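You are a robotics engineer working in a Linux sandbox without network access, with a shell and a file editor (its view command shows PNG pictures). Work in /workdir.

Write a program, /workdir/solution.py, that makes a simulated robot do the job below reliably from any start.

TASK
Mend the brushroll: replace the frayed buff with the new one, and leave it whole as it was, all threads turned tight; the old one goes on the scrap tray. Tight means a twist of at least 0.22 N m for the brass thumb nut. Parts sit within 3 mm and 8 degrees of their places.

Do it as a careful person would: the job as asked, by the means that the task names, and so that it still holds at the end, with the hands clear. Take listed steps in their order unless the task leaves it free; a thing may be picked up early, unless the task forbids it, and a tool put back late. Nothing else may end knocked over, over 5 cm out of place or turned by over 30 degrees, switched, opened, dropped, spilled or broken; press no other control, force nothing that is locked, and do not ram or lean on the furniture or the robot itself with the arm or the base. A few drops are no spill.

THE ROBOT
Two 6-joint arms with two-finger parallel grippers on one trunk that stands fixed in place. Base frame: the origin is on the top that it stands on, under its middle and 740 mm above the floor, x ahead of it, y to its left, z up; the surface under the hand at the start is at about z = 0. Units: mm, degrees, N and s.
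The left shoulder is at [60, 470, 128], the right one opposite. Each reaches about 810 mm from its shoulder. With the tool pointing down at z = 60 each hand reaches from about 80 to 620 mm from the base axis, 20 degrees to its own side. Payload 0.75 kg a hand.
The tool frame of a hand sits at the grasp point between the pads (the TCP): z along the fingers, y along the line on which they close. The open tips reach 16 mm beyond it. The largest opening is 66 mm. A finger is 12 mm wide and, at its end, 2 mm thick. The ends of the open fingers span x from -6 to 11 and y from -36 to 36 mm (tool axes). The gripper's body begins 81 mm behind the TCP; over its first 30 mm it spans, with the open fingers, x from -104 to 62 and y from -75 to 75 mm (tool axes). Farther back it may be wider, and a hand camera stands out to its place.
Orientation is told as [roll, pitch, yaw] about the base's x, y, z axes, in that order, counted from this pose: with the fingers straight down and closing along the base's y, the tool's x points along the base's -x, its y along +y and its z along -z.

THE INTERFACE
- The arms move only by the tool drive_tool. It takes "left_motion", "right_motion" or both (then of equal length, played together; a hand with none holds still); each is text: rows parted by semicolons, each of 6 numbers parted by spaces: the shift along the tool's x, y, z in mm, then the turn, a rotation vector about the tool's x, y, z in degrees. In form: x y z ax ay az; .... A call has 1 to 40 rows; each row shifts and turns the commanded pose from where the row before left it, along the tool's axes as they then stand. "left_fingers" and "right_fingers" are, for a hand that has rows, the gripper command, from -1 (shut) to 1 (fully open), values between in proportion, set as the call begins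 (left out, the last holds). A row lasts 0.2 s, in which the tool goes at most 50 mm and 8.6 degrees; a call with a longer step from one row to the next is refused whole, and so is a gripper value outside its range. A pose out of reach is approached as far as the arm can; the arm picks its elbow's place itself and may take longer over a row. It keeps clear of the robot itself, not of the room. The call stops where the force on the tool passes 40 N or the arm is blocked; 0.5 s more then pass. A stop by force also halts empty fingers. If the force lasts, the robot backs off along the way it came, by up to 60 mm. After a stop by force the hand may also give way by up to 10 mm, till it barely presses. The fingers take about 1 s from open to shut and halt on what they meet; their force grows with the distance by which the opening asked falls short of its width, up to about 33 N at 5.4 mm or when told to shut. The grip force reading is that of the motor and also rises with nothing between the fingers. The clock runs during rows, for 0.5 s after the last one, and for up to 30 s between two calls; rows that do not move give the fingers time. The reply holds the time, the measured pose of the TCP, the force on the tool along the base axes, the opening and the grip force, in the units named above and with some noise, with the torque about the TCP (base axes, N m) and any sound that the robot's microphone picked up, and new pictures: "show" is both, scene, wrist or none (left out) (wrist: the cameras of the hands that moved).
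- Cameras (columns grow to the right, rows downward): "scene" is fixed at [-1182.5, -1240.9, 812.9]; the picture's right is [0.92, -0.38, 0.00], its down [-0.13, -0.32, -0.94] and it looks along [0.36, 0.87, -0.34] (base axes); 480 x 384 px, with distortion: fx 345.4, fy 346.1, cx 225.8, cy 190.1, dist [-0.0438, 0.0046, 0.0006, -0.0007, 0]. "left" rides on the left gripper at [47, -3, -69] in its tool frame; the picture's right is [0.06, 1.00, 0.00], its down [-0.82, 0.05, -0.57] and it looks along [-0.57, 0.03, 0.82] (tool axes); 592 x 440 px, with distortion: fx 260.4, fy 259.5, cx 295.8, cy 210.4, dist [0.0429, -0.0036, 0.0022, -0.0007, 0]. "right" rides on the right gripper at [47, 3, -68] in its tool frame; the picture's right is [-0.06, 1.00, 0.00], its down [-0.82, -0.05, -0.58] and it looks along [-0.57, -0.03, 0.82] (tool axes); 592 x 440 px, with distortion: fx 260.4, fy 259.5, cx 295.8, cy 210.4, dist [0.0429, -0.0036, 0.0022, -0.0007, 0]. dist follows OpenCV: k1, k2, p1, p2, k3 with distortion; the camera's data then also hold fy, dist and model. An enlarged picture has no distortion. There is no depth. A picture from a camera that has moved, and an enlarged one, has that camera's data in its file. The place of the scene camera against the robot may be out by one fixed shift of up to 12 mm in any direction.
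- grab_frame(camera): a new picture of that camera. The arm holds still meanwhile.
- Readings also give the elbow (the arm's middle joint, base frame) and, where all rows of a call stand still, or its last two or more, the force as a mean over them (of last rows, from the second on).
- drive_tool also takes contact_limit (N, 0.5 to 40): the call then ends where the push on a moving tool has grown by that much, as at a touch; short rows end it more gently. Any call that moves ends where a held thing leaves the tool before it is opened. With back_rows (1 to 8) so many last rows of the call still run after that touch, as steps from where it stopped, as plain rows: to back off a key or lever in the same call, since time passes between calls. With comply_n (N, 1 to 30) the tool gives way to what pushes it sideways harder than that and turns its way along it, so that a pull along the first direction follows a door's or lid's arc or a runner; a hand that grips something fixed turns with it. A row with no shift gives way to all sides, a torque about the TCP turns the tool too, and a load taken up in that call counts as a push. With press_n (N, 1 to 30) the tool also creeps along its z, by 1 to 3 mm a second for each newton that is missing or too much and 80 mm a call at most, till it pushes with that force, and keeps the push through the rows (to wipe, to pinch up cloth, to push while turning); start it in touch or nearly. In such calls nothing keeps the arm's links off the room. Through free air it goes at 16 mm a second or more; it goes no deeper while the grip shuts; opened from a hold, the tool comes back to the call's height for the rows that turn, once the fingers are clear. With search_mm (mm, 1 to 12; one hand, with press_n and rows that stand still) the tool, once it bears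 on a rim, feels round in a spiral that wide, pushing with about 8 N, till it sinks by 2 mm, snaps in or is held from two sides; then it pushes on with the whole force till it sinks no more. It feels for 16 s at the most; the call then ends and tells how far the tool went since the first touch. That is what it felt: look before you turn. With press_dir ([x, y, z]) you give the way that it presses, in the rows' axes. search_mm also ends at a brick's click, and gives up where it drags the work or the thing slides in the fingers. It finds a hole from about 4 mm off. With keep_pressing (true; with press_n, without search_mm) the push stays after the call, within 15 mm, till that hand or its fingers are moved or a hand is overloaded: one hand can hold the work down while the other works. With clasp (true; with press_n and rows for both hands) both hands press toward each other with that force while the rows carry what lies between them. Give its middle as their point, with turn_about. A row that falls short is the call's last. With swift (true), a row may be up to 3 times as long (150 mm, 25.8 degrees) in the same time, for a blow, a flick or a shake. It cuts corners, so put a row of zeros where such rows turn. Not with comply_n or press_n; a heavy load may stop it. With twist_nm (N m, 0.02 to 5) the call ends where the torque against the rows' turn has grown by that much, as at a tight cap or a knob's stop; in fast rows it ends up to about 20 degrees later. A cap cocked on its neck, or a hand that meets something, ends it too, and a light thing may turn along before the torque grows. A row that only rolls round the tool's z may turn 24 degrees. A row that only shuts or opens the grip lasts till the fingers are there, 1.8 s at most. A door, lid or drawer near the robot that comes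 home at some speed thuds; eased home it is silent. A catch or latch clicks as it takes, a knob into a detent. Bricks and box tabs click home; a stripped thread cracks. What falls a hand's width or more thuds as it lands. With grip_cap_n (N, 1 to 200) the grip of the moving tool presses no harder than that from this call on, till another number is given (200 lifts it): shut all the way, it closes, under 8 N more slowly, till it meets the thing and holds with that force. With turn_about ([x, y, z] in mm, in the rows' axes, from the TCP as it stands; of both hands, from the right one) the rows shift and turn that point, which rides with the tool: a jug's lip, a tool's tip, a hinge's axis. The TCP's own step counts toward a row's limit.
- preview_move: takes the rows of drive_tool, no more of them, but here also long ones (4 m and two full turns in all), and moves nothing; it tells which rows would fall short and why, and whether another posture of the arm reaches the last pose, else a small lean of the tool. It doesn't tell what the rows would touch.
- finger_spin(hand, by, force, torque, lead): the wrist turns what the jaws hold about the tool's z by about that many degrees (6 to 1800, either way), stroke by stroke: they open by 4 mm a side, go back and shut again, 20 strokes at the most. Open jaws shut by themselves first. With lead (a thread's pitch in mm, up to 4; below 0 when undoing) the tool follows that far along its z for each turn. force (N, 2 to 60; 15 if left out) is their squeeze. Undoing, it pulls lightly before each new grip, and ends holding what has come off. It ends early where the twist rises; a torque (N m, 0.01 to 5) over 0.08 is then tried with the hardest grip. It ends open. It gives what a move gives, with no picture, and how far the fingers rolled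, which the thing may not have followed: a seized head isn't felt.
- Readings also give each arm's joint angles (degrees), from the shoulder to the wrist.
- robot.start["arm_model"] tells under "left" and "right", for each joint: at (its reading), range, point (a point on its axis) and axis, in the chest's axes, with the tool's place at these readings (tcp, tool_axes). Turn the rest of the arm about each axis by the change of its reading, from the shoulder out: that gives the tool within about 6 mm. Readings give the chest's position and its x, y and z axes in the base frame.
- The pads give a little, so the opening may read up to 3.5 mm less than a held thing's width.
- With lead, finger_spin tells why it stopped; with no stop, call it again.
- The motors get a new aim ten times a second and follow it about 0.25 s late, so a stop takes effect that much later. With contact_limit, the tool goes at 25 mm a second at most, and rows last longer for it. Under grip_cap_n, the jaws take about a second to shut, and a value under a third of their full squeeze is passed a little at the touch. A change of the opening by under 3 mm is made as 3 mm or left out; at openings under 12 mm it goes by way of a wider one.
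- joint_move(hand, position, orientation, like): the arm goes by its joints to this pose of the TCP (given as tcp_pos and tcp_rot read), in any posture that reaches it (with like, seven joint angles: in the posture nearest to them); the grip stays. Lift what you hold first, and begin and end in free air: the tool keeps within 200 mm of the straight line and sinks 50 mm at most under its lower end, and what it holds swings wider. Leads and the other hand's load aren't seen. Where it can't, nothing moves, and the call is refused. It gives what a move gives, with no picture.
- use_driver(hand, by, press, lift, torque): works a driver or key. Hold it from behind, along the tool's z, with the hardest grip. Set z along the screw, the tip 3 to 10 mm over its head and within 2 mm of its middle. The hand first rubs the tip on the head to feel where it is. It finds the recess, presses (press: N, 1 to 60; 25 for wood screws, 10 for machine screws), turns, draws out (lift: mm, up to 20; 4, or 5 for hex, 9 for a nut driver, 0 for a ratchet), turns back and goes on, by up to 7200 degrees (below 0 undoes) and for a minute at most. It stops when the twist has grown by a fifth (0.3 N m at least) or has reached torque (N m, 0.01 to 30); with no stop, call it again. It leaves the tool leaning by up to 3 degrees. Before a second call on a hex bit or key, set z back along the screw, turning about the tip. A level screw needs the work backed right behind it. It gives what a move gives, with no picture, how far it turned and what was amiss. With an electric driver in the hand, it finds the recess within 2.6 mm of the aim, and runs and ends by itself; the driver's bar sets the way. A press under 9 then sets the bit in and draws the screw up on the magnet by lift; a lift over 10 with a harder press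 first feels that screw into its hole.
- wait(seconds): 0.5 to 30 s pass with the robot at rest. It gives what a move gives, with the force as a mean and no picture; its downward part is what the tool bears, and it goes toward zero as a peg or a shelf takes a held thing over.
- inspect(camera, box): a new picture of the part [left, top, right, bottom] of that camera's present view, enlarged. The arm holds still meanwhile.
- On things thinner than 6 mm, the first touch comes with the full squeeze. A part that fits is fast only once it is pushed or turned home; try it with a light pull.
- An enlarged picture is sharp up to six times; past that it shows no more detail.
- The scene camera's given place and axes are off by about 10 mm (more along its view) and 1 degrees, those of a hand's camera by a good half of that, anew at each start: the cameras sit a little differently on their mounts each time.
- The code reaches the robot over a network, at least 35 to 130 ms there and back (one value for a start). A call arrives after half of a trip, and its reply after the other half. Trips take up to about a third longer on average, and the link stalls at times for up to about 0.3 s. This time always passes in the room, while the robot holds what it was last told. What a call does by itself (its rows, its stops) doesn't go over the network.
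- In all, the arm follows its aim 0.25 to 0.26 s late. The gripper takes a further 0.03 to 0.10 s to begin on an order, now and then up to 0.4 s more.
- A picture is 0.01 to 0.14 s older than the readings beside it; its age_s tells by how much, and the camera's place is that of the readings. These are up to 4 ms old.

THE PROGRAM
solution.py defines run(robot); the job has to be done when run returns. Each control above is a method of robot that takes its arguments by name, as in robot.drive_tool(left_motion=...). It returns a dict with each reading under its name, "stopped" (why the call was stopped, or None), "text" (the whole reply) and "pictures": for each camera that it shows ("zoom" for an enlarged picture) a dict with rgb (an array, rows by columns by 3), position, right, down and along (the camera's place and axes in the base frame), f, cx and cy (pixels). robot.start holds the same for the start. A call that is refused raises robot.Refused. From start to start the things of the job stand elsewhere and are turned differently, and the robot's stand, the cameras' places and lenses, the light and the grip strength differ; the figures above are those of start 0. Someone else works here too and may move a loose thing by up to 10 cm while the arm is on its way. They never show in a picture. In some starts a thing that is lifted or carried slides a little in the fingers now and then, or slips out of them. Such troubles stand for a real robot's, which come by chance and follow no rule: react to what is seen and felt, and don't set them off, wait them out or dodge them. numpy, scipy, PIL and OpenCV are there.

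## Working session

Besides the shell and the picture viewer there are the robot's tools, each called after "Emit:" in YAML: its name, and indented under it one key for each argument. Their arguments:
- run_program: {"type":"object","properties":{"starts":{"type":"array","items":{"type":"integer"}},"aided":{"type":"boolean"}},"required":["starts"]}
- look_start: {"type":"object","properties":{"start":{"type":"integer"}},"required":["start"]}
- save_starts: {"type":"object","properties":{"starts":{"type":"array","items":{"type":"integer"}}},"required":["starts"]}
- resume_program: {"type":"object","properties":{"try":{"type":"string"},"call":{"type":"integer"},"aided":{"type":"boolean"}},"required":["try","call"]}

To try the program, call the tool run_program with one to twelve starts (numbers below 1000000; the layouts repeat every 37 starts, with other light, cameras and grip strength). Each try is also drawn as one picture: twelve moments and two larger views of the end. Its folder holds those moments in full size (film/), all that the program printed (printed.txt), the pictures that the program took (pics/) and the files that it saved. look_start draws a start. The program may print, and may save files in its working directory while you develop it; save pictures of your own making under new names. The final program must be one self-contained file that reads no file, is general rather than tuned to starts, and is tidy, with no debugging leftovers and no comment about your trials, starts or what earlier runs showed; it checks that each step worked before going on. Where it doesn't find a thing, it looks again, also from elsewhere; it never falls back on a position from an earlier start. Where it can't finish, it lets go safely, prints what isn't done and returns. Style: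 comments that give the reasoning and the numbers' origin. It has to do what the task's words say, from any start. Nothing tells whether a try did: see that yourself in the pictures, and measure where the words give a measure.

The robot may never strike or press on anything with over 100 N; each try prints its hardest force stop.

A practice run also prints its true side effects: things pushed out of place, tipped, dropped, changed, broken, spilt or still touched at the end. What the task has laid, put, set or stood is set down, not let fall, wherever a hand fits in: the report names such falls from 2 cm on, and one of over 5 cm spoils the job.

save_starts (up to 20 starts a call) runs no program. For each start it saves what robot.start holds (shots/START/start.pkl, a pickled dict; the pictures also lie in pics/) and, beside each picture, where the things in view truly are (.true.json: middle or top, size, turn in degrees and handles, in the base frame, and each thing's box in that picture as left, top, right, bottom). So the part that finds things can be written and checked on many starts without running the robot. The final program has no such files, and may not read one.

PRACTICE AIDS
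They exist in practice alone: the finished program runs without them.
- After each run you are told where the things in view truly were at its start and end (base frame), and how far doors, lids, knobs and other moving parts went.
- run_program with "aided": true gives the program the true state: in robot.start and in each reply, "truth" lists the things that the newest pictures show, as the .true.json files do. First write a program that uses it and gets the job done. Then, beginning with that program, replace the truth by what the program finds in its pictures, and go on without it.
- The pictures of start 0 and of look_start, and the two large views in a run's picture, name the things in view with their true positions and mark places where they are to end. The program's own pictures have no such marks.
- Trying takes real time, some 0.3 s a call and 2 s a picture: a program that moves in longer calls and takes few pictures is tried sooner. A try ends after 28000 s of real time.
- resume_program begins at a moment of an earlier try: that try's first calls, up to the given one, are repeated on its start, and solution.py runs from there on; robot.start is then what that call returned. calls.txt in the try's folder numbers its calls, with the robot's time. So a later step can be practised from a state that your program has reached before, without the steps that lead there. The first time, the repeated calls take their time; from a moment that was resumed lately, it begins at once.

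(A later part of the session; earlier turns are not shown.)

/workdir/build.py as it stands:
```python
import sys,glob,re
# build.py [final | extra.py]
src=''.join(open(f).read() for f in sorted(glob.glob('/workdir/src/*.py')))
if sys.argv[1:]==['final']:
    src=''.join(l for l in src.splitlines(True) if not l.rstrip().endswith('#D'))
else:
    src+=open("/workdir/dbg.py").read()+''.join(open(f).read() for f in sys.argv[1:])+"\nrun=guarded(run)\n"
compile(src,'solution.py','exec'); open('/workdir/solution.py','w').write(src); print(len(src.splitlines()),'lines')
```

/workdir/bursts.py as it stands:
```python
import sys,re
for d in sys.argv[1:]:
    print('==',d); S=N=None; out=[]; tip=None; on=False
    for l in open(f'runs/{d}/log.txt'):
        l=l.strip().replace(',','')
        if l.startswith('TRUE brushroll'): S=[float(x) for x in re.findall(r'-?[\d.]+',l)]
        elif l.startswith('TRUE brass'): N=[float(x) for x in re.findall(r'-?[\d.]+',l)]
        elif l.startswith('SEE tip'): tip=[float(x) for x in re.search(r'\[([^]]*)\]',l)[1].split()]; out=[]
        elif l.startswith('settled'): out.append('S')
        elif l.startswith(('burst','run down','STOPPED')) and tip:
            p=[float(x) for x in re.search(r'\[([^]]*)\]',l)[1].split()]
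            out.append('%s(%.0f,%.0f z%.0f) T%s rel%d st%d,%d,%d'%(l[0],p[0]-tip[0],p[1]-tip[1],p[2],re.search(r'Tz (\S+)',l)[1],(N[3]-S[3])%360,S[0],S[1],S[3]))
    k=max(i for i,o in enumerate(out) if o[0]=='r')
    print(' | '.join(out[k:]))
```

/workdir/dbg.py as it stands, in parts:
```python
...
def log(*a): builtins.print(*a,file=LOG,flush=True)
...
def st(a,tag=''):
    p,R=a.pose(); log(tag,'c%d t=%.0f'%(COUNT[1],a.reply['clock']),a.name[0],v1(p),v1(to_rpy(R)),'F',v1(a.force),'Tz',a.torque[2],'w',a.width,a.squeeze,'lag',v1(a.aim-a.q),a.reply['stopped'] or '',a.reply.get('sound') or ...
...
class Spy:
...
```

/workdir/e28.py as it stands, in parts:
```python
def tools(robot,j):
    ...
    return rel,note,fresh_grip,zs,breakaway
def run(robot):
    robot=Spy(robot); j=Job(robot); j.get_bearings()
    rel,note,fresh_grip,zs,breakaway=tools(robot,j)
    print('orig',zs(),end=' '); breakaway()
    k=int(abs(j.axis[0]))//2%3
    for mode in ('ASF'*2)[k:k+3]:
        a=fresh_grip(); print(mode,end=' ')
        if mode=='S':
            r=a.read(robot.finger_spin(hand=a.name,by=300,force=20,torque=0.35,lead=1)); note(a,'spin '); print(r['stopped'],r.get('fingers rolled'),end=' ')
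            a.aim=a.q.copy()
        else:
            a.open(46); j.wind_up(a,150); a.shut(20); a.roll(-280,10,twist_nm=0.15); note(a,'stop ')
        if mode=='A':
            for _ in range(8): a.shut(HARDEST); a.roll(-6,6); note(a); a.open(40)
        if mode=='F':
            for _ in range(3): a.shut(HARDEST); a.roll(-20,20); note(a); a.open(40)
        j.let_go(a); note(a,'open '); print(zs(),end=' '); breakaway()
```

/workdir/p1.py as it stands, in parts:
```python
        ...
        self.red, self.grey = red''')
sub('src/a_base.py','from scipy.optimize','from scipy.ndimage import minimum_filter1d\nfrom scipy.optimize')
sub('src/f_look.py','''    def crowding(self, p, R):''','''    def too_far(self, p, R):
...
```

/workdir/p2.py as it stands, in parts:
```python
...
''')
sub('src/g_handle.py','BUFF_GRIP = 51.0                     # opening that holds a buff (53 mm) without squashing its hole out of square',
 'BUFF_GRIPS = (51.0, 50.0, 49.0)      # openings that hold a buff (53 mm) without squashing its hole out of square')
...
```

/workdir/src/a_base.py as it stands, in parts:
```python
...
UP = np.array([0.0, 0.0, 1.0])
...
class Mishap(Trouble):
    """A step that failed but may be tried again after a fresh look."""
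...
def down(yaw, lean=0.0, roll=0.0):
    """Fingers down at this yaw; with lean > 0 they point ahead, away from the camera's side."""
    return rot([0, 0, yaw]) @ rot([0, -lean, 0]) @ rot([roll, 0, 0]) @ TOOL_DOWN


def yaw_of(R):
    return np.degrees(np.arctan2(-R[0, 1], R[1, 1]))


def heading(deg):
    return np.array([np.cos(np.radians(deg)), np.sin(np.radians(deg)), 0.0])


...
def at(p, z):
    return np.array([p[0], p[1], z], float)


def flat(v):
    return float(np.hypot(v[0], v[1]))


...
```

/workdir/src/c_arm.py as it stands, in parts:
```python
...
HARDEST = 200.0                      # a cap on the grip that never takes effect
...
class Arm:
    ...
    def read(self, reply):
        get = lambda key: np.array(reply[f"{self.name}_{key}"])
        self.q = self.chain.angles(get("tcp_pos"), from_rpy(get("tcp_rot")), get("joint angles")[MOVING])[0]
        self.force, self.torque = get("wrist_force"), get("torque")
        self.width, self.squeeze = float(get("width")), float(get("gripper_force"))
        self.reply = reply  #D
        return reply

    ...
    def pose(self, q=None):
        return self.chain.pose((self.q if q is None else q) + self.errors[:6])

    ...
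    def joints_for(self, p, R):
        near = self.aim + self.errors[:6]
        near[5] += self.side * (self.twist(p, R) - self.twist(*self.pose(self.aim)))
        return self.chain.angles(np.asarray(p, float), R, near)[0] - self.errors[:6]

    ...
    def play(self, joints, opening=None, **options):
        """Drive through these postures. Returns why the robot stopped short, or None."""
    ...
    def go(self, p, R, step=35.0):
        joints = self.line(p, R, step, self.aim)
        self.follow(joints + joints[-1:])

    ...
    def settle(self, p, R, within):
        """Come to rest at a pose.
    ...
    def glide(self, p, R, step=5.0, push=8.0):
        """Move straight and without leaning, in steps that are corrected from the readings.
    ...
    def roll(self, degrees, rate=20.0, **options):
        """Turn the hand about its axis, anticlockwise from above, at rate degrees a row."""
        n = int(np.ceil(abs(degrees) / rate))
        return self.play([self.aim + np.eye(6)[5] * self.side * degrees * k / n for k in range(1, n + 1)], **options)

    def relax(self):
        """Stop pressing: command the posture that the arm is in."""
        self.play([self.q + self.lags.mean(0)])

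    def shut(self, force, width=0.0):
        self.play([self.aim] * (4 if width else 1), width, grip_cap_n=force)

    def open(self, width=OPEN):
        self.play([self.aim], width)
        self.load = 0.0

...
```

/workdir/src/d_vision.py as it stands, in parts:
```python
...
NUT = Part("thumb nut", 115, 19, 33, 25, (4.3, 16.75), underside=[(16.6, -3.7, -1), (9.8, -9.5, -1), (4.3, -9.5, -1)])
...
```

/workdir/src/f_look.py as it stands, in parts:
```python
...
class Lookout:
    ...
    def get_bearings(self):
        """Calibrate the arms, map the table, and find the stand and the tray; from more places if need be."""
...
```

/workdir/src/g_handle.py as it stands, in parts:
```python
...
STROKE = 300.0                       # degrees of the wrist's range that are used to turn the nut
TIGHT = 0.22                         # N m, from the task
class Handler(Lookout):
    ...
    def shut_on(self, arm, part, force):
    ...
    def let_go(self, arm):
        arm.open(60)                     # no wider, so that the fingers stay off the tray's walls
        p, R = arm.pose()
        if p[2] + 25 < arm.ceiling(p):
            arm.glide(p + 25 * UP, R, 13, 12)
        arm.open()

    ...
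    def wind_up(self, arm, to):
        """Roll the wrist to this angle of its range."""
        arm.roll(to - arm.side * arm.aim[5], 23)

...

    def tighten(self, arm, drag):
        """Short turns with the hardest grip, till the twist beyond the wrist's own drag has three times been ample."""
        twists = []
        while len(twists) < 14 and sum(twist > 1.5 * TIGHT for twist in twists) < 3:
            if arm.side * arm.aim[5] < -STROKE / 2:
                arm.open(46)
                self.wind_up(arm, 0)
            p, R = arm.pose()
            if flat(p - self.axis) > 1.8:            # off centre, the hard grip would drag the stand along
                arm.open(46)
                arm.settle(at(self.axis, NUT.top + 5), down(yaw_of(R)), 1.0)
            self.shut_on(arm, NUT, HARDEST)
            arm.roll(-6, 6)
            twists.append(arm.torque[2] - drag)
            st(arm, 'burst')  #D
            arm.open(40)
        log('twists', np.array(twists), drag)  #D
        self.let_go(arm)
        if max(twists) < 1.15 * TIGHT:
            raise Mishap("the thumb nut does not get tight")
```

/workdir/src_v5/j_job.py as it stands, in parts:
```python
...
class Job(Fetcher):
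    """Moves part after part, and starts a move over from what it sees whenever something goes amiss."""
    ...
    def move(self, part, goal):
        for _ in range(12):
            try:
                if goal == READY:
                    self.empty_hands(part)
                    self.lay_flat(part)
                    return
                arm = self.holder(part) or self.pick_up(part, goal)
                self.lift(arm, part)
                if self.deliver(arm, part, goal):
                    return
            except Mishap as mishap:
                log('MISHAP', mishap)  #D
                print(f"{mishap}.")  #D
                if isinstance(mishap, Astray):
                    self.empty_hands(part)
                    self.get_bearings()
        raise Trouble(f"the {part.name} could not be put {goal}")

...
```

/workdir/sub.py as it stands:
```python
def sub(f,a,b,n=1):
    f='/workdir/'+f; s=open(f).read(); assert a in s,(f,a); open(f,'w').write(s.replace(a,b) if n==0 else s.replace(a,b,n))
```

```bash
cd /workdir && python bursts.py $(cd runs; ls -d 040_* 042_start{100,104,106,22,30,31,96}) 2>&1 | sed -E 's/ st[0-9,-]+//g; s/ z1[0-9]+//g' | cut -c1-420
```

```text
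== 040_start0
r(-1,1) T0.09 rel255 | S(-0,1) T-0.24 rel43 | b(-0,1) T0.35 rel39 | b(0,1) T0.44 rel34 | b(0,1) T0.55 rel29 | b(1,1) T0.51 rel27
== 040_start11
r(-2,1) T0.09 rel261 | S(-2,-0) T-0.28 rel45 | b(-2,-0) T0.38 rel40 | b(-2,-0) T0.5 rel36 | b(-1,1) T0.46 rel31 | b(-1,1) T0.3 rel27 | b(-1,0) T0.58 rel23
== 040_start2
r(-1,0) T0.11 rel201 | S(-1,-1) T-0.05 rel341 | b(-1,-1) T0.49 rel336 | b(-1,-0) T0.21 rel331 | b(-0,0) T0.61 rel328 | b(1,1) T0.52 rel328
== 040_start20
r(3,-4) T0.12 rel225 | S(3,-2) T-0.17 rel12 | S | b(0,-2) T0.12 rel7 | b(1,-2) T0.18 rel1 | S | b(0,-2) T0.08 rel356 | b(0,-2) T0.08 rel350 | b(1,-2) T0.18 rel345 | b(0,-1) T0.19 rel339 | b(1,-1) T0.34 rel334 | b(-0,-1) T0.13 rel333 | b(0,-0) T0.29 rel327 | b(0,0) T0.48 rel325 | S | b(0,0) T0.12 rel320 | b(1,0) T0.08 rel314 | b(0,2) T0.23 rel314 | b(1,1) T0.24 rel314
== 040_start23
r(-1,1) T0.08 rel227 | S(-1,-0) T-0.24 rel14 | b(-1,-0) T0.38 rel10 | b(-1,-0) T0.48 rel5 | b(-1,-0) T0.6 rel0 | b(-0,0) T0.52 rel359
== 040_start24
r(-5,0) T0.1 rel252 | S(-4,-0) T-0.27 rel31 | S | b(-2,1) T0.1 rel25 | b(-1,2) T0.09 rel20 | b(-1,2) T0.06 rel14 | b(-0,2) T0.35 rel9 | b(0,1) T0.12 rel3 | b(1,1) T-0.05 rel2 | b(2,1) T0.24 rel2 | S | b(1,-0) T0.19 rel2 | b(3,-1) T0.41 rel2 | S | b(-1,-1) T0.32 rel2 | b(-1,-1) T0.48 rel2 | b(0,-2) T0.27 rel2 | S | b(1,-3) T0.25 rel2 | S | b(-1,-2) T0.1 rel357
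== 040_start27
r(-1,0) T0.07 rel225 | S(-1,-0) T-0.25 rel7 | b(-1,0) T0.26 rel3 | b(-0,0) T0.48 rel358 | b(-0,0) T0.46 rel353 | b(-1,0) T0.2 rel348 | b(0,0) T0.53 rel347
== 040_start29
r(0,-1) T0.11 rel239 | S(1,-1) T-0.23 rel24 | b(1,-1) T0.35 rel19 | b(0,-1) T0.46 rel15 | b(-0,-1) T0.53 rel11 | b(-1,-0) T0.38 rel8 | b(-3,-0) T0.35 rel6 | b(-3,1) T0.21 rel6 | b(-1,0) T0.14 rel6 | b(-1,0) T0.31 rel6 | b(-1,0) T0.5 rel6
== 040_start35
r(0,-1) T0.11 rel230 | S(1,-1) T-0.19 rel17 | b(1,-1) T0.33 rel13 | b(1,-1) T0.43 rel8 | b(1,-1) T0.15 rel2 | b(1,-1) T0.56 rel359 | b(-0,-1) T0.09 rel354 | b(-1,-1) T0.44 rel352
== 040_start80
r(-2,1) T0.12 rel237 | S(-3,-1) T-0.29 rel20 | S | b(-0,1) T0.08 rel15 | b(-0,1) T0.2 rel10 | b(0,1) T0.08 rel4 | b(0,1) T0.08 rel358 | b(1,1) T0.05 rel355 | b(1,1) T0.2 rel349 | b(2,1) T0.34 rel344 | S | b(0,0) T0.09 rel339 | b(1,0) T0.43 rel335 | b(2,-0) T0.21 rel335 | S | b(2,-1) T0.21 rel335 | b(2,-1) T0.3 rel335 | b(1,-0) T0.43 rel335 | b(0,-1) T0.55 rel331
== 040_start87
r(0,-2) T0.06 rel234 | S(-0,-2) T-0.18 rel27 | S | b(-0,-1) T0.08 rel23 | b(0,-1) T0.1 rel17 | S | b(2,-1) T0.09 rel11 | S | b(1,-1) T0.07 rel6 | b(1,-1) T0.33 rel1 | b(1,-1) T0.18 rel355 | b(1,-1) T0.1 rel349 | S | b(0,-1) T0.15 rel343 | b(0,-1) T0.25 rel338 | b(0,-1) T0.37 rel333 | b(0,-1) T0.37 rel327 | b(0,-1) T0.41 rel322 | b(0,-1) T0.32 rel316 | b(0,-1) T0.64 rel311
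== 040_start9
r(-1,1) T0.12 rel218 | S(-1,0) T-0.12 rel346 | b(-1,0) T0.24 rel341 | b(-1,0) T0.6 rel339 | S | b(1,0) T0.12 rel333 | b(1,0) T0.09 rel327 | b(1,0) T0.06 rel322 | b(1,0) T0.11 rel317 | b(1,-0) T0.1 rel311 | b(2,-0) T0.47 rel311 | S | b(-0,-0) T0.13 rel305 | b(-0,-0) T0.12 rel299 | b(-0,-0) T0.24 rel294 | b(0,-0) T0.34 rel294 | S | b(-0,-0) T0.32 rel288 | b(-0,0) T0.27 rel283
== 042_start100
r(2,-0) T0.05 rel224 | S(-4,-0) T-0.17 rel141 | S | b(1,0) T0.07 rel136 | b(1,0) T0.48 rel131 | b(0,0) T0.48 rel125 | b(1,0) T0.08 rel120 | b(1,0) T0.53 rel115
== 042_start104
r(0,0) T0.08 rel261 | S(-0,0) T-0.34 rel39 | b(-0,1) T0.4 rel35 | b(0,1) T0.5 rel32 | b(1,1) T0.47 rel29 | b(2,1) T0.22 rel29 | S | b(-1,0) T0.11 rel22 | b(-0,0) T0.09 rel17 | b(-0,0) T0.12 rel11 | b(-0,0) T0.26 rel5 | b(-0,0) T0.1 rel359 | b(-0,0) T0.09 rel353 | b(1,0) T0.13 rel350 | b(0,0) T0.28 rel350 | b(0,0) T0.2 rel350 | b(-0,1) T0.54 rel350
== 042_start106
r(0,1) T0.07 rel253 | S(0,1) T-0.24 rel41 | b(0,1) T0.34 rel36 | b(0,1) T0.46 rel32 | b(1,1) T0.56 rel28 | b(2,2) T0.46 rel27
== 042_start22
r(-1,1) T0.1 rel177 | S(-2,0) T-0.25 rel321 | b(-2,0) T0.31 rel316 | S | b(0,1) T0.1 rel311 | b(1,1) T0.12 rel305 | b(1,1) T0.47 rel300 | b(1,1) T0.51 rel296 | S | b(-0,1) T0.24 rel291 | b(0,0) T0.25 rel285 | b(2,0) T0.46 rel285
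== 042_start30
r(-1,1) T0.09 rel236 | S(-0,0) T-0.15 rel26 | b(-0,0) T0.35 rel21 | b(-0,1) T0.45 rel16 | b(0,1) T0.5 rel12 | b(1,2) T0.49 rel9
== 042_start31
r(-2,2) T0.07 rel187 | S(-1,-0) T-0.21 rel336 | b(-2,-0) T0.31 rel332 | b(-2,-0) T0.42 rel327 | b(-2,0) T0.09 rel321 | b(-1,0) T0.64 rel317 | b(-1,0) T0.52 rel312
== 042_start96
r(-0,0) T0.08 rel269 | S(-0,0) T-0.31 rel52 | b(0,0) T0.47 rel48 | b(0,1) T0.5 rel44 | b(1,1) T0.52 rel42
```

```bash
cd /workdir && for d in 040_start87 040_start9; do echo == $d; n=$(grep -n 'run down' runs/$d/log.txt | tail -1 | cut -d: -f1); tail -n +$n runs/$d/log.txt | grep -v glide | head -60 | cut -c1-170; done
```

```text
== 040_start87
run down c680 t=1173 r [176.2 -38.4 137.5] [1.9 3.1 -76.5] F [0.7 0.2 0.1] Tz 0.06 w 32.7 19.6 lag [-0.0 -0.7 0.4 0.7 -0.5 0.8]  
      TRUE brass thumb nut [184.0, -39.0, 124.0] -60.0 0
STOPPED c684 t=1186 r [175.5 -38.3 137.5] [3.0 -2.0 15.1] F [0.2 -1.2 1.1] Tz -0.18 w 32.7 19.5 lag [0.0 0.0 0.0 0.0 0.0 0.0] stopped in row 22 (right hand): the torque g
      TRUE brass thumb nut [184.0, -39.0, 124.0] -59.0 0
  settled 1 [-0.   -0.82 -0.18] [-0.03  0.07 15.3 ] [-0.35 -0.85 -0.45 -0.16 -0.05  0.15  0.06  0.56  0.39  0.22 -0.21  0.5 ]
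      TRUE brass thumb nut [184.0, -39.0, 124.0] -64.0 0
burst c692 t=1196 r [175.8 -37.5 138.1] [-0.3 0.1 10.4] F [-0.5 1.5 6.9] Tz 0.08 w 31.9 32.8 lag [-0.4 0.5 0.4 -0.1 -0.2 1.3]  
      TRUE brass thumb nut [184.0, -39.0, 124.0] -65.0 0
      TRUE brass thumb nut [184.0, -39.0, 124.0] -70.0 0
burst c695 t=1198 r [176.2 -37.6 137.3] [-0.2 0.1 4.2] F [-0.4 0.8 2.9] Tz 0.1 w 31.9 32.6 lag [-0.3 0.5 0.2 -0.2 0.0 1.2]  
  settled 0 [ 0.59 -0.32 -0.07] [-0.02  0.1   3.7 ] [-0.23 -0.85 -0.45 -0.24 -0.09  0.3   0.06  0.55  0.39  0.22 -0.21  0.5 ]
      TRUE brass thumb nut [184.0, -39.0, 124.0] -76.0 0
burst c702 t=1207 r [178.1 -37.3 137.9] [-0.3 -0.2 -1.4] F [-0.6 -2.1 7.8] Tz 0.09 w 32.3 32.9 lag [-0.2 0.4 0.5 0.1 -0.2 1.2]  
  settled 0 [ 0.11  0.27 -0.07] [-0.14 -0.07 -1.6 ] [-0.27 -0.85 -0.45 -0.15 -0.27  0.26  0.06  0.41  0.59  0.22 -0.21  0.5 ]
      TRUE brass thumb nut [184.0, -39.0, 124.0] -81.0 0
burst c709 t=1215 r [177.2 -37.4 137.7] [-0.5 -0.3 -6.8] F [-0.6 -3.3 3.4] Tz 0.07 w 32.3 33.4 lag [-0.2 0.3 0.5 0.2 -0.5 1.0]  
      TRUE brass thumb nut [184.0, -39.0, 124.0] -86.0 0
burst c712 t=1218 r [177.2 -37.8 137.5] [-0.6 -0.4 -12.4] F [0.1 -1.6 1.5] Tz 0.33 w 32.3 32.9 lag [-0.2 0.3 0.5 0.2 -0.5 1.4]  
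      TRUE brass thumb nut [184.0, -39.0, 124.0] -87.0 0
      TRUE brass thumb nut [184.0, -39.0, 124.0] -92.0 0
burst c715 t=1221 r [177.4 -37.7 136.8] [-0.5 -0.4 -18.7] F [-0.5 -3.3 0.4] Tz 0.18 w 32.3 33.0 lag [-0.2 0.3 0.4 0.2 -0.3 1.2]  
      TRUE brass thumb nut [184.0, -39.0, 124.0] -98.0 0
burst c718 t=1224 r [177.4 -37.8 136.6] [-0.5 -0.5 -24.9] F [-1.7 -3.9 1.4] Tz 0.1 w 32.3 32.7 lag [-0.2 0.3 0.4 0.2 -0.4 0.9]  
  settled 0 [-0.2  -0.13 -0.08] [  0.07   0.08 -25.1 ] [-0.26 -0.85 -0.45 -0.21 -0.12  0.29  0.06  0.5   0.44  0.22 -0.21  0.5 ]
      TRUE brass thumb nut [184.0, -39.0, 124.0] -104.0 0
burst c725 t=1232 r [176.4 -37.6 138.0] [-0.1 -0.2 -30.1] F [-0.9 -3.0 2.0] Tz 0.15 w 32.3 32.9 lag [-0.3 0.5 0.3 0.1 -0.2 1.2]  
      TRUE tan bristle ring [184.0, -39.0, 94.0] -86.0 0
      TRUE tan bristle ring [184.0, -39.0, 94.0] -85.0 0
      TRUE tan bristle ring [184.0, -39.0, 94.0] -86.0 0
      TRUE brass thumb nut [184.0, -39.0, 124.0] -109.0 0
burst c728 t=1235 r [176.4 -37.5 136.5] [-0.2 -0.3 -36.0] F [-0.3 -1.5 0.6] Tz 0.25 w 32.3 32.6 lag [-0.3 0.3 0.3 0.0 -0.1 1.3]  
      TRUE brass thumb nut [184.0, -39.0, 124.0] -114.0 0
burst c731 t=1238 r [176.3 -37.5 136.3] [-0.1 -0.3 -41.7] F [-0.9 -2.4 -0.2] Tz 0.37 w 32.3 33.0 lag [-0.3 0.3 0.2 0.1 -0.0 1.6]  
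      TRUE brass thumb nut [184.0, -39.0, 124.0] -120.0 0
burst c734 t=1241 r [176.3 -37.5 136.1] [-0.1 -0.2 -47.7] F [0.2 -0.9 -0.6] Tz 0.37 w 32.3 32.6 lag [-0.3 0.3 0.1 0.0 0.1 1.6]  
      TRUE brass thumb nut [184.0, -39.0, 124.0] -125.0 0
burst c737 t=1244 r [176.3 -37.5 136.0] [-0.1 -0.3 -53.6] F [-0.9 1.7 0.5] Tz 0.41 w 32.3 33.0 lag [-0.3 0.3 0.2 0.0 -0.0 1.7]  
      TRUE brass thumb nut [184.0, -39.0, 124.0] -126.0 0
      TRUE brass thumb nut [184.0, -39.0, 124.0] -131.0 0
burst c740 t=1247 r [176.0 -37.4 135.3] [-0.1 -0.2 -59.8] F [-0.2 -1.3 1.7] Tz 0.32 w 32.3 32.5 lag [-0.3 0.3 0.0 -0.0 0.2 1.5]  
      TRUE brass thumb nut [184.0, -39.0, 124.0] -136.0 0
burst c743 t=1250 r [176.0 -37.4 135.2] [-0.1 -0.3 -65.3] F [-0.7 0.3 0.3] Tz 0.64 w 32.3 33.1 lag [-0.3 0.3 0.1 0.0 0.1 2.0]  
twists [0.01 0.03 0.02 0.   0.26 0.11 0.03 0.08 0.18 0.3  0.3  0.34 0.25 0.57] 0.07
  SEE sight v129 thumb nut [175.9 -36.4 131.8] n [-0. -0.  1.] share 0.91 score 0.85 y1 side -14.7
DONE
== 040_start9
run down c546 t=1091 l [206.5 31.1 136.2] [1.5 2.2 139.2] F [-0.7 -0.2 0.0] Tz 0.12 w 32.4 19.3 lag [-0.2 -0.3 -0.2 0.1 -0.1 -0.7]  
      TRUE brass thumb nut [211.0, 27.0, 124.0] -78.0 0
STOPPED c550 t=1106 l [206.3 30.7 136.3] [2.6 -0.6 -154.9] F [1.2 -0.8 0.9] Tz -0.12 w 32.4 19.9 lag [0.0 0.0 0.0 0.0 0.0 0.0] stopped in row 26 (left hand): the torque g
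      TRUE brass thumb nut [211.0, 27.0, 124.0] -83.0 0
burst c552 t=1108 l [206.3 30.8 136.3] [2.7 -0.5 -159.5] F [0.5 -0.3 0.4] Tz 0.24 w 32.4 32.3 lag [0.1 -0.0 0.0 -0.1 -0.0 -1.4]  
      TRUE brass thumb nut [211.0, 27.0, 124.0] -85.0 0
burst c555 t=1110 l [206.5 31.0 135.8] [2.7 -0.4 -164.7] F [1.3 -1.7 0.5] Tz 0.6 w 32.4 32.6 lag [0.2 0.0 -0.1 -0.3 0.1 -2.0]  
  settled 1 [ 0.63 -0.05 -0.43] [  -0.23   -0.23 -165.79] [-0.3  -0.96 -0.64 -0.38  0.07 -0.74  0.27  0.47  0.28  0.2   0.3  -0.33]
      TRUE brass thumb nut [211.0, 27.0, 124.0] -91.0 0
burst c564 t=1121 l [208.1 30.7 138.2] [-0.3 -0.1 -171.5] F [-0.5 -1.3 2.0] Tz 0.12 w 32.4 33.2 lag [-0.3 0.3 0.4 -0.4 -0.1 -1.2]  
      TRUE brass thumb nut [211.0, 27.0, 124.0] -97.0 0
burst c567 t=1124 l [208.3 30.7 138.1] [-0.2 -0.1 -177.4] F [-1.2 -1.3 1.8] Tz 0.09 w 32.4 33.0 lag [-0.2 0.4 0.3 -0.4 0.0 -1.2]  
      TRUE brass thumb nut [211.0, 27.0, 124.0] -102.0 0
burst c570 t=1127 l [208.8 30.8 137.6] [-0.2 -0.1 176.6] F [-1.6 -1.2 1.8] Tz 0.06 w 32.4 33.0 lag [-0.2 0.4 0.2 -0.3 0.1 -1.2]  
      TRUE brass thumb nut [211.0, 27.0, 124.0] -107.0 0
burst c573 t=1130 l [208.5 30.5 137.2] [-0.2 -0.2 170.6] F [-0.7 -3.3 2.2] Tz 0.11 w 32.4 32.8 lag [-0.2 0.3 0.3 -0.3 0.1 -1.2]  
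      TRUE clamping flange [211.0, 28.0, 109.0] -62.0 0
      TRUE brass thumb nut [211.0, 27.0, 124.0] -113.0 0
burst c576 t=1133 l [208.5 30.4 137.0] [-0.2 -0.2 164.4] F [0.0 -2.3 4.4] Tz 0.1 w 32.4 33.4 lag [-0.2 0.3 0.2 -0.3 0.2 -1.0]  
      TRUE clamping flange [211.0, 27.0, 109.0] -62.0 0
burst c579 t=1136 l [209.6 30.1 136.7] [0.0 -0.0 159.4] F [0.6 -3.7 0.3] Tz 0.47 w 32.7 33.0 lag [-0.1 0.3 0.2 -0.3 0.5 -1.9]  
  settled 0 [-0.15 -0.3   0.63] [ -0.02  -0.06 158.73] [-0.31 -0.96 -0.64 -0.42 -0.15 -0.99  0.27  0.4   0.51  0.2   0.3  -0.33]
      TRUE clamping flange [211.0, 28.0, 109.0] -62.0 0
      TRUE brass thumb nut [211.0, 27.0, 124.0] -119.0 0
burst c586 t=1144 l [207.4 30.3 139.2] [-0.0 0.0 153.1] F [-2.2 -0.4 2.9] Tz 0.13 w 33.2 33.1 lag [-0.3 0.4 0.4 -0.4 -0.0 -1.4]  
      TRUE clamping flange [211.0, 27.0, 109.0] -62.0 0
      TRUE clamping flange [211.0, 28.0, 109.0] -62.0 0
      TRUE brass thumb nut [211.0, 27.0, 124.0] -125.0 0
burst c589 t=1147 l [207.4 30.4 137.1] [-0.2 -0.2 146.8] F [-0.9 -2.0 2.7] Tz 0.12 w 33.2 33.0 lag [-0.3 0.2 0.4 -0.4 -0.1 -1.1]  
      TRUE clamping flange [211.0, 27.0, 109.0] -62.0 0
      TRUE clamping flange [211.0, 28.0, 109.0] -62.0 0
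      TRUE brass thumb nut [211.0, 27.0, 124.0] -130.0 0
burst c592 t=1150 l [207.4 30.3 137.1] [-0.1 -0.2 141.2] F [-2.2 -1.6 1.6] Tz 0.24 w 33.2 33.9 lag [-0.3 0.2 0.4 -0.4 0.0 -1.4]  
      TRUE clamping flange [211.0, 27.0, 109.0] -62.0 0
      TRUE clamping flange [211.0, 28.0, 109.0] -62.0 0
burst c595 t=1153 l [207.6 30.1 136.6] [-0.1 -0.2 135.2] F [-1.2 -0.2 0.1] Tz 0.34 w 33.2 33.2 lag [-0.3 0.1 0.3 -0.4 0.1 -1.4]  
      TRUE clamping flange [211.0, 27.0, 109.0] -62.0 0
  settled 0 [ 0.35  0.42 -0.37] [ -0.08   0.09 -71.77] [-0.22 -0.96 -0.64 -0.49 -0.18 -0.71  0.27  0.38  0.47  0.2   0.3  -0.33]
      TRUE clamping flange [211.0, 28.0, 109.0] -62.0 0
      TRUE brass thumb nut [211.0, 27.0, 124.0] -136.0 0
burst c604 t=1164 l [207.4 30.4 138.5] [-0.3 0.1 -77.3] F [-1.6 -1.1 2.3] Tz 0.32 w 33.2 33.1 lag [-0.2 0.3 0.5 -0.7 -0.2 -1.2]  
      TRUE clamping flange [211.0, 27.0, 109.0] -62.0 0
      TRUE brass thumb nut [211.0, 27.0, 124.0] -141.0 0
burst c607 t=1167 l [207.2 30.5 138.0] [0.0 0.1 -83.0] F [-1.4 -1.6 0.8] Tz 0.27 w 33.2 32.7 lag [-0.4 0.3 0.5 -0.4 -0.2 -1.6]  
      TRUE clamping flange [211.0, 27.0, 109.0] -63.0 0
twists [ 0.14  0.5   0.02 -0.01 -0.04  0.01  0.    0.37  0.03  0.02  0.14  0.24  0.22  0.17] 0.1
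  SEE sight v084 thumb nut [207.6 30.8 134.5] n [ 0.   -0.02  1.  ] share 0.93 score 0.84 y1 side 15.3
DONE
```

```bash
cd /workdir && python - <<'E'
s=open('e28.py').read()
s=s[:s.index('def run')]
s+='''def run(robot):
    robot=Spy(robot); j=Job(robot); j.get_bearings()
    rel,note,fresh_grip,zs,breakaway=tools(robot,j)
    a=fresh_grip()
    def bursts(n,by=-6,shift=None):
        for _ in range(n):
            a.shut(HARDEST)
            if shift is not None:
                p,R=a.pose(a.aim); a.play([a.joints_for(p+shift,R)]*2)
            a.roll(by,6); note(a); print('(%.0f)'%a.force[2],end=' ')
            a.open(40)
            if shift is not None:
                p,R=a.pose(a.aim); a.play([a.joints_for(p-shift,R)]*2)
    for mode in ('undo','wait','waitundo','updown','push','pull','side'):
        a.shut(HARDEST); a.roll(100,20); print('\\n'+mode,end=' '); note(a,'back ')
        a.open(46); j.wind_up(a,100); a.relax(); a.shut(20); a.roll(-200,10,twist_nm=0.15); note(a,'stop ')
        bursts(2); print('|',end=' ')
        if 'wait' in mode: a.read(robot.wait(seconds=15))
        if 'undo' in mode: bursts(4,4)
        if mode=='wait': bursts(3)
        if mode=='updown':
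            p,R=a.pose(); a.open(46); a.go(p+12*UP,R); a.glide(p,R,6); a.relax(); bursts(3)
        if mode=='push': bursts(3,shift=-4*UP); print('|',end=' '); a.relax(); bursts(2)
        if mode=='pull': bursts(3,shift=4*UP); print('|',end=' '); a.relax(); bursts(2)
        if mode=='side': bursts(3,shift=4*heading(0)); print('|',end=' '); a.relax(); bursts(2)
        print(zs(),end='')
    j.let_go(a)
'''
open('e29.py','w').write(s)
E
python build.py e29.py
```

```text
1628 lines
```

Emit:
run_program:
  starts: [4,5,6,7]
  aided: true

```text
start 4: the program ran to its end; ended at 359 s after 255 calls; force stops 0; side effects: none; picture: runs/046_start4/film.png
truly, at the start (base frame, mm): brushroll stand middle [193.0, -90.0, 65.0], turned -89.0 degrees; black bristle ring middle [193.0, -90.0, 40.0], turned -89.0 degrees; black bristle ring middle [193.0, -90.0, 58.0], turned -89.0 degrees; buff middle [159.0, 35.0, 9.0], turned -81.0 degrees; tan bristle ring middle [193.0, -90.0, 94.0], turned -89.0 degrees; clamping flange middle [193.0, -90.0, 109.0], turned -89.0 degrees; brass thumb nut middle [193.0, -90.0, 124.0], turned -89.0 degrees; frayed buff middle [193.0, -90.0, 76.0], turned -89.0 degrees; scrap tray middle [367.0, -98.0, 12.0], turned -93.0 degrees; fir cut-out middle [259.0, 457.0, 59.0], turned -87.0 degrees; forest cut-out middle [346.0, 432.0, 58.0], turned -87.0 degrees; shortbread middle [371.0, -468.0, 10.0], turned -2.0 degrees; flameless candle middle [351.0, 603.0, 23.0], turned -87.0 degrees; forest scene leaflet middle [503.0, 641.0, 133.0], turned -87.0 degrees; slotted scene base middle [220.0, 625.0, 15.0], turned -87.0 degrees; gift box leaflet middle [558.0, -302.0, 133.0], turned 93.0 degrees
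truly, at the end (base frame, mm): brushroll stand middle [193.0, -90.0, 65.0], turned -89.0 degrees; black bristle ring middle [193.0, -90.0, 40.0], turned -89.0 degrees; black bristle ring middle [193.0, -90.0, 58.0], turned -89.0 degrees; buff middle [159.0, 35.0, 9.0], turned -81.0 degrees; tan bristle ring middle [193.0, -90.0, 94.0], turned -90.0 degrees; clamping flange middle [193.0, -90.0, 109.0], turned -90.0 degrees; brass thumb nut middle [193.0, -90.0, 124.0], turned -111.0 degrees; frayed buff middle [193.0, -90.0, 76.0], turned -90.0 degrees; scrap tray middle [367.0, -98.0, 12.0], turned -93.0 degrees; moose cut-out middle [178.0, 400.0, 41.0], turned -87.0 degrees; forest cut-out middle [346.0, 432.0, 58.0], turned -87.0 degrees; slotted scene base middle [220.0, 625.0, 15.0], turned -87.0 degrees; brushroll leaflet middle [543.0, 200.0, 133.0], turned -83.0 degrees; forest scene leaflet middle [503.0, 641.0, 133.0], turned -87.0 degrees; gift box leaflet middle [558.0, -302.0, 133.0], turned 93.0 degrees; shortbread middle [371.0, -468.0, 10.0], turned -2.0 degrees

undo back -0.06@98 stop -0.15@-5 0.45@-9 (-0) 0.58@-13 (0) | -0.23@-13 (1) -0.41@-13 (0) -0.46@-10 (0) -0.24@-7 (0) z124/109/94 st193,-90,-89
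wait back -0.10@93 stop -0.25@-3 0.35@-7 (1) 0.46@-11 (0) | 0.51@-16 (-0) 0.58@-19 (2) 0.39@-19 (0) z124/109/94 st193,-90,-89
waitundo back -0.11@63 stop -0.29@-2 0.38@-6 (1) 0.51@-10 (-0) | -0.31@-10 (0) -0.31@-7 (0) -0.30@-3 (0) -0.06@1 (4) z124/109/94 st193,-90,-89
updown back -0.07@100 stop -0.05@-2 0.40@-7 (1) 0.57@-12 (0) | 0.60@-15 (0) 0.48@-15 (1) 0.40@-16 (0) z124/109/94 st193,-90,-89
push back -0.10@66 stop -0.27@-2 0.37@-5 (0) 0.48@-9 (0) | 0.08@-16 (3) 0.05@-22 (2) 0.12@-28 (6) | 0.51@-32 (0) 0.57@-32 (1) z124/109/94 st193,-90,-89
pull back -0.10@65 stop -0.27@-1 0.37@-4 (1) 0.44@-9 (0) | 0.50@-13 (-5) 0.49@-14 (-1) 0.36@-14 (-4) | 0.33@-14 (-0) 0.10@-14 (-0) z124/109/94 st193,-90,-89
side back -0.17@87 stop -0.18@6 0.30@2 (0) 0.34@-4 (0) | 0.45@-8 (-0) 0.57@-12 (-2) 0.31@-17 (-0) | 0.07@-22 (3) 0.42@-22 (0) z124/109/94 st193,-90,-89

start 5: the program ran to its end; ended at 363 s after 258 calls; force stops 0; side effects: none; picture: runs/046_start5/film.png
truly, at the start (base frame, mm): brushroll stand middle [155.0, 127.0, 65.0], turned -108.0 degrees; buff middle [248.0, 161.0, 9.0], turned -61.0 degrees; scrap tray middle [230.0, -74.0, 12.0], turned 136.0 degrees; fir cut-out middle [290.0, 471.0, 59.0], turned -86.0 degrees; moose cut-out middle [209.0, 412.0, 41.0], turned -86.0 degrees; forest cut-out middle [377.0, 447.0, 58.0], turned -86.0 degrees; shortbread middle [414.0, -453.0, 10.0], turned -1.0 degrees; slotted scene base middle [248.0, 638.0, 15.0], turned -86.0 degrees; flameless candle middle [380.0, 617.0, 23.0], turned -86.0 degrees; forest scene leaflet middle [531.0, 658.0, 133.0], turned -86.0 degrees; brushroll leaflet middle [541.0, 206.0, 133.0], turned -91.0 degrees; gift box leaflet middle [599.0, -284.0, 133.0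], turned 94.0 degrees
truly, at the end (base frame, mm): brushroll stand middle [155.0, 126.0, 65.0], turned -108.0 degrees; black bristle ring middle [155.0, 126.0, 40.0], turned -109.0 degrees; black bristle ring middle [155.0, 126.0, 58.0], turned -109.0 degrees; buff middle [248.0, 161.0, 9.0], turned -61.0 degrees; tan bristle ring middle [155.0, 126.0, 94.0], turned -109.0 degrees; clamping flange middle [155.0, 126.0, 109.0], turned -109.0 degrees; brass thumb nut middle [155.0, 126.0, 124.0], turned -148.0 degrees; frayed buff middle [155.0, 126.0, 76.0], turned -109.0 degrees; scrap tray middle [230.0, -74.0, 12.0], turned 136.0 degrees; moose cut-out middle [209.0, 412.0, 41.0], turned -86.0 degrees; shortbread middle [414.0, -453.0, 10.0], turned -1.0 degrees; brushroll leaflet middle [541.0, 206.0, 133.0], turned -91.0 degrees; gift box leaflet middle [599.0, -284.0, 133.0], turned 94.0 degrees

undo back -0.10@99 stop -0.20@-2 0.13@-7 (-0) 0.46@-10 (1) | -0.27@-10 (-0) -0.13@-7 (1) -0.15@-7 (-0) -0.31@-6 (-0) z124/109/94 st155,127,-108
wait back -0.10@93 stop -0.08@-8 0.49@-11 (0) 0.53@-15 (0) | 0.52@-16 (1) 0.36@-16 (0) 0.17@-16 (0) z124/109/94 st155,127,-108
waitundo back -0.05@82 stop -0.28@-1 0.37@-5 (0) 0.51@-9 (0) | -0.31@-8 (3) -0.12@-4 (1) -0.30@-1 (-0) -0.22@2 (0) z124/109/94 st155,127,-108
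updown back -0.07@102 stop -0.14@-2 0.19@-6 (1) 0.51@-10 (0) | 0.38@-10 (-0) 0.30@-10 (-1) 0.11@-10 (1) z124/109/94 st155,127,-108
push back -0.07@89 stop -0.13@-9 0.29@-13 (-1) 0.46@-15 (0) | 0.14@-21 (6) 0.10@-27 (7) 0.07@-32 (3) | 0.20@-32 (0) 0.32@-32 (-0) z124/109/94 st155,126,-108
pull back -0.09@56 stop -0.24@1 0.31@-3 (-1) 0.43@-6 (-0) | 0.43@-9 (-4) 0.40@-10 (-0) 0.21@-15 (-2) | 0.12@-19 (1) 0.17@-25 (1) z124/109/94 st155,127,-108
side back -0.10@48 stop -0.11@-28 0.19@-33 (0) 0.09@-36 (3) | 0.27@-39 (-1) 0.37@-39 (0) 0.42@-39 (0) | 0.35@-40 (0) 0.21@-40 (0) z124/109/94 st155,126,-108

start 6: the program ran to its end; ended at 373 s after 259 calls; force stops 0; side effects: none; picture: runs/046_start6/film.png
truly, at the start (base frame, mm): brushroll stand middle [296.0, 63.0, 65.0], turned -71.0 degrees; black bristle ring middle [296.0, 63.0, 40.0], turned -71.0 degrees; black bristle ring middle [296.0, 63.0, 58.0], turned -71.0 degrees; buff middle [382.0, 188.0, 9.0], turned -89.0 degrees; tan bristle ring middle [296.0, 63.0, 94.0], turned -71.0 degrees; clamping flange middle [296.0, 63.0, 109.0], turned -71.0 degrees; brass thumb nut middle [296.0, 63.0, 124.0], turned -71.0 degrees; frayed buff middle [296.0, 63.0, 76.0], turned -71.0 degrees; scrap tray middle [220.0, -285.0, 12.0], turned -144.0 degrees; brushroll leaflet middle [532.0, 173.0, 133.0], turned -86.0 degrees; moose cut-out middle [202.0, 410.0, 41.0], turned -86.0 degrees; forest cut-out middle [370.0, 444.0, 58.0], turned -86.0 degrees; fir cut-out middle [284.0, 468.0, 59.0], turned -86.0 degrees; gift box leaflet middle [591.0, -287.0, 133.0], turned 94.0 degrees
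truly, at the end (base frame, mm): brushroll stand middle [296.0, 63.0, 65.0], turned -71.0 degrees; black bristle ring middle [296.0, 63.0, 40.0], turned -71.0 degrees; black bristle ring middle [296.0, 63.0, 58.0], turned -71.0 degrees; buff middle [382.0, 188.0, 9.0], turned -89.0 degrees; tan bristle ring middle [296.0, 63.0, 94.0], turned -71.0 degrees; clamping flange middle [296.0, 63.0, 109.0], turned -71.0 degrees; brass thumb nut middle [296.0, 63.0, 124.0], turned -89.0 degrees; frayed buff middle [296.0, 63.0, 76.0], turned -71.0 degrees; scrap tray middle [220.0, -285.0, 12.0], turned -144.0 degrees; brushroll leaflet middle [532.0, 173.0, 133.0], turned -86.0 degrees; shortbread middle [406.0, -456.0, 10.0], turned -1.0 degrees; moose cut-out middle [202.0, 410.0, 41.0], turned -86.0 degrees; forest cut-out middle [370.0, 444.0, 58.0], turned -86.0 degrees; fir cut-out middle [284.0, 468.0, 59.0], turned -86.0 degrees; gift box leaflet middle [591.0, -287.0, 133.0], turned 94.0 degrees

undo back -0.03@98 stop -0.26@-6 0.11@-11 (1) 0.58@-13 (0) | -0.31@-14 (0) -0.40@-13 (1) -0.43@-10 (0) -0.31@-7 (-0) z124/109/94 st296,63,-71
wait back -0.08@93 stop -0.09@1 0.34@-3 (-0) 0.50@-7 (-1) | 0.59@-12 (-1) 0.50@-13 (0) 0.45@-16 (0) z124/109/94 st296,63,-71
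waitundo back -0.14@66 stop -0.26@2 0.24@-2 (0) 0.42@-6 (-1) | -0.08@-6 (4) -0.34@-3 (0) -0.09@1 (1) -0.21@4 (1) z124/109/94 st296,63,-71
updown back -0.08@104 stop -0.10@-1 0.41@-5 (-0) 0.08@-11 (6) | 0.44@-12 (0) 0.39@-12 (0) 0.25@-12 (2) z124/109/94 st296,63,-71
push back -0.12@87 stop -0.26@-1 0.34@-5 (-0) 0.52@-9 (0) | 0.10@-15 (2) 0.10@-20 (1) 0.09@-26 (4) | 0.46@-26 (-1) 0.28@-26 (0) z124/109/94 st296,63,-71
pull back -0.11@65 stop -0.19@2 0.14@-2 (0) 0.11@-8 (2) | 0.40@-8 (-6) 0.43@-8 (-4) 0.07@-8 (-2) | 0.20@-8 (0) 0.30@-8 (-0) z124/109/94 st296,63,-71
side back -0.09@90 stop -0.13@1 0.39@-4 (-1) 0.09@-9 (4) | 0.57@-13 (-1) 0.50@-15 (-0) 0.41@-18 (1) | 0.29@-18 (0) 0.15@-18 (-1) z124/109/94 st296,63,-71

start 7: the program ran to its end; ended at 346 s after 256 calls; force stops 0; side effects: none; picture: runs/046_start7/film.png
truly, at the start (base frame, mm): brushroll stand middle [298.0, -69.0, 65.0], turned -46.0 degrees; black bristle ring middle [298.0, -69.0, 40.0], turned -46.0 degrees; black bristle ring middle [298.0, -69.0, 58.0], turned -46.0 degrees; buff middle [360.0, 33.0, 9.0], turned -75.0 degrees; tan bristle ring middle [298.0, -69.0, 94.0], turned -46.0 degrees; clamping flange middle [298.0, -69.0, 109.0], turned -46.0 degrees; brass thumb nut middle [298.0, -69.0, 124.0], turned -46.0 degrees; frayed buff middle [298.0, -69.0, 76.0], turned -46.0 degrees; scrap tray middle [76.0, -182.0, 12.0], turned 148.0 degrees; gift box leaflet middle [534.0, -435.0, 133.0], turned 85.0 degrees; brushroll leaflet middle [539.0, 49.0, 133.0], turned -97.0 degrees; shortbread middle [324.0, -571.0, 10.0], turned -10.0 degrees; moose cut-out middle [265.0, 316.0, 41.0], turned -95.0 degrees; forest cut-out middle [436.0, 322.0, 58.0], turned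 -95.0 degrees; fir cut-out middle [355.0, 360.0, 59.0], turned -95.0 degrees
truly, at the end (base frame, mm): brushroll stand middle [298.0, -69.0, 65.0], turned -49.0 degrees; black bristle ring middle [298.0, -69.0, 40.0], turned -49.0 degrees; black bristle ring middle [298.0, -69.0, 58.0], turned -49.0 degrees; buff middle [360.0, 33.0, 9.0], turned -75.0 degrees; tan bristle ring middle [298.0, -69.0, 94.0], turned -49.0 degrees; clamping flange middle [298.0, -69.0, 109.0], turned -50.0 degrees; brass thumb nut middle [298.0, -69.0, 124.0], turned -64.0 degrees; frayed buff middle [298.0, -69.0, 76.0], turned -49.0 degrees; scrap tray middle [76.0, -182.0, 12.0], turned 148.0 degrees; fir cut-out middle [355.0, 360.0, 59.0], turned -95.0 degrees; brushroll leaflet middle [539.0, 49.0, 133.0], turned -97.0 degrees; forest cut-out middle [436.0, 322.0, 58.0], turned -95.0 degrees; slotted scene base middle [341.0, 532.0, 15.0], turned -95.0 degrees; flameless candle middle [467.0, 490.0, 23.0], turned -95.0 degrees; forest scene leaflet middle [623.0, 505.0, 133.0], turned -95.0 degrees

undo back -0.06@99 stop -0.30@-5 0.41@-7 (0) 0.52@-11 (0) | -0.34@-11 (-1) -0.44@-10 (0) -0.33@-7 (1) -0.27@-4 (1) z124/109/94 st298,-69,-46
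wait back -0.05@96 stop -0.30@-5 0.09@-8 (2) 0.50@-12 (1) | 0.63@-16 (-0) 0.52@-18 (0) 0.07@-22 (4) z124/109/94 st298,-69,-46
waitundo back -0.06@58 stop -0.17@-1 0.33@-5 (0) 0.39@-10 (-1) | -0.40@-10 (1) -0.11@-6 (5) -0.23@-2 (0) -0.25@1 (0) z124/109/94 st298,-69,-46
updown back -0.06@101 stop -0.23@1 0.35@-4 (0) 0.46@-9 (-1) | 0.61@-13 (-0) 0.51@-15 (0) 0.43@-15 (0) z124/109/94 st298,-69,-46
push back -0.07@70 stop -0.24@5 0.28@0 (-1) 0.44@-5 (-0) | 0.10@-11 (0) 0.07@-16 (6) 0.08@-22 (4) | 0.56@-22 (-0) 0.44@-22 (-0) z124/109/94 st298,-69,-46
pull back -0.15@-22 stop -0.05@-22 0.55@-26 (1) 0.48@-26 (-0) | 0.37@-25 (-9) 0.33@-26 (-3) 0.17@-26 (-3) | 0.37@-26 (0) 0.56@-26 (-1) z124/109/94 st299,-70,-48
side back -0.16@65 stop -0.18@3 0.34@-1 (0) 0.48@-6 (-0) | 0.55@-10 (0) 0.34@-15 (0) 0.48@-15 (-0) | 0.35@-15 (-0) 0.23@-15 (0) z124/109/94 st298,-69,-49
```

```bash
cd /workdir && cp -r src src_v6 && python - <<'E'
from sub import sub
s=open('src/g_handle.py').read()
s=s[:s.index('    def tighten')]+'''    def tighten(self, arm, drag):
        """Short turns with the hardest grip, till the twist beyond the wrist's own drag has twice been ample.

        Each turn adds about 0.1 N m; at about 0.5 N m the pads slip, which spares the thread."""
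        p, R = arm.pose()
        if flat(p - self.axis) > 3:      # off centre, the hard grip would drag the stand along
            arm.open(46)
            arm.settle(at(self.axis, NUT.top + 5), down(yaw_of(R)), 1.0)
        twists = []
        while len(twists) < 14 and sum(twist > 1.5 * TIGHT for twist in twists) < 2:
            arm.open(42)
            if arm.side * arm.aim[5] < -STROKE / 2:
                self.wind_up(arm, 0)
            arm.relax()                  # a hand that leans on the nut unloads the thread and hides the twist
            self.shut_on(arm, NUT, HARDEST)
            arm.roll(-6, 6)
            twists.append(arm.torque[2] - drag)
            st(arm, 'burst')  #D
        log('twists', np.array(twists), drag)  #D
        self.let_go(arm)
        if max(twists) < 1.15 * TIGHT:
            raise Mishap("the thumb nut does not get tight")
        print(f"The thumb nut was tightened to {max(twists):.2f} N m.")
'''
open('src/g_handle.py','w').write(s)
s=open('src/a_base.py').read()
open('src/a_base.py','w').write('''"""Replace the frayed buff of a brushroll.

From the top, the spindle of the red stand carries a thumb nut, a flange, a tan ring and the frayed
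buff. The first three are laid aside, the frayed buff goes on the scrap tray, and the stack is built
up again on the new buff; last, the nut is turned till its twist is well over the one asked for.

The arms' readings are some millimetres and degrees off, more than the parts' holes allow. So both
arms first calibrate themselves on the table's wood grain, and each part is measured by a hand camera
before it is taken, while it is held, and after it has been put on.

Units are mm, degrees, N and s; places are in the base frame unless said otherwise.
"""

'''+s)
sub('src/j_job.py','''                print(f"{mishap}.")  #D
''','''                print(f"Looking again: {mishap}.")
''')
E
python build.py
```

```text
1601 lines
```

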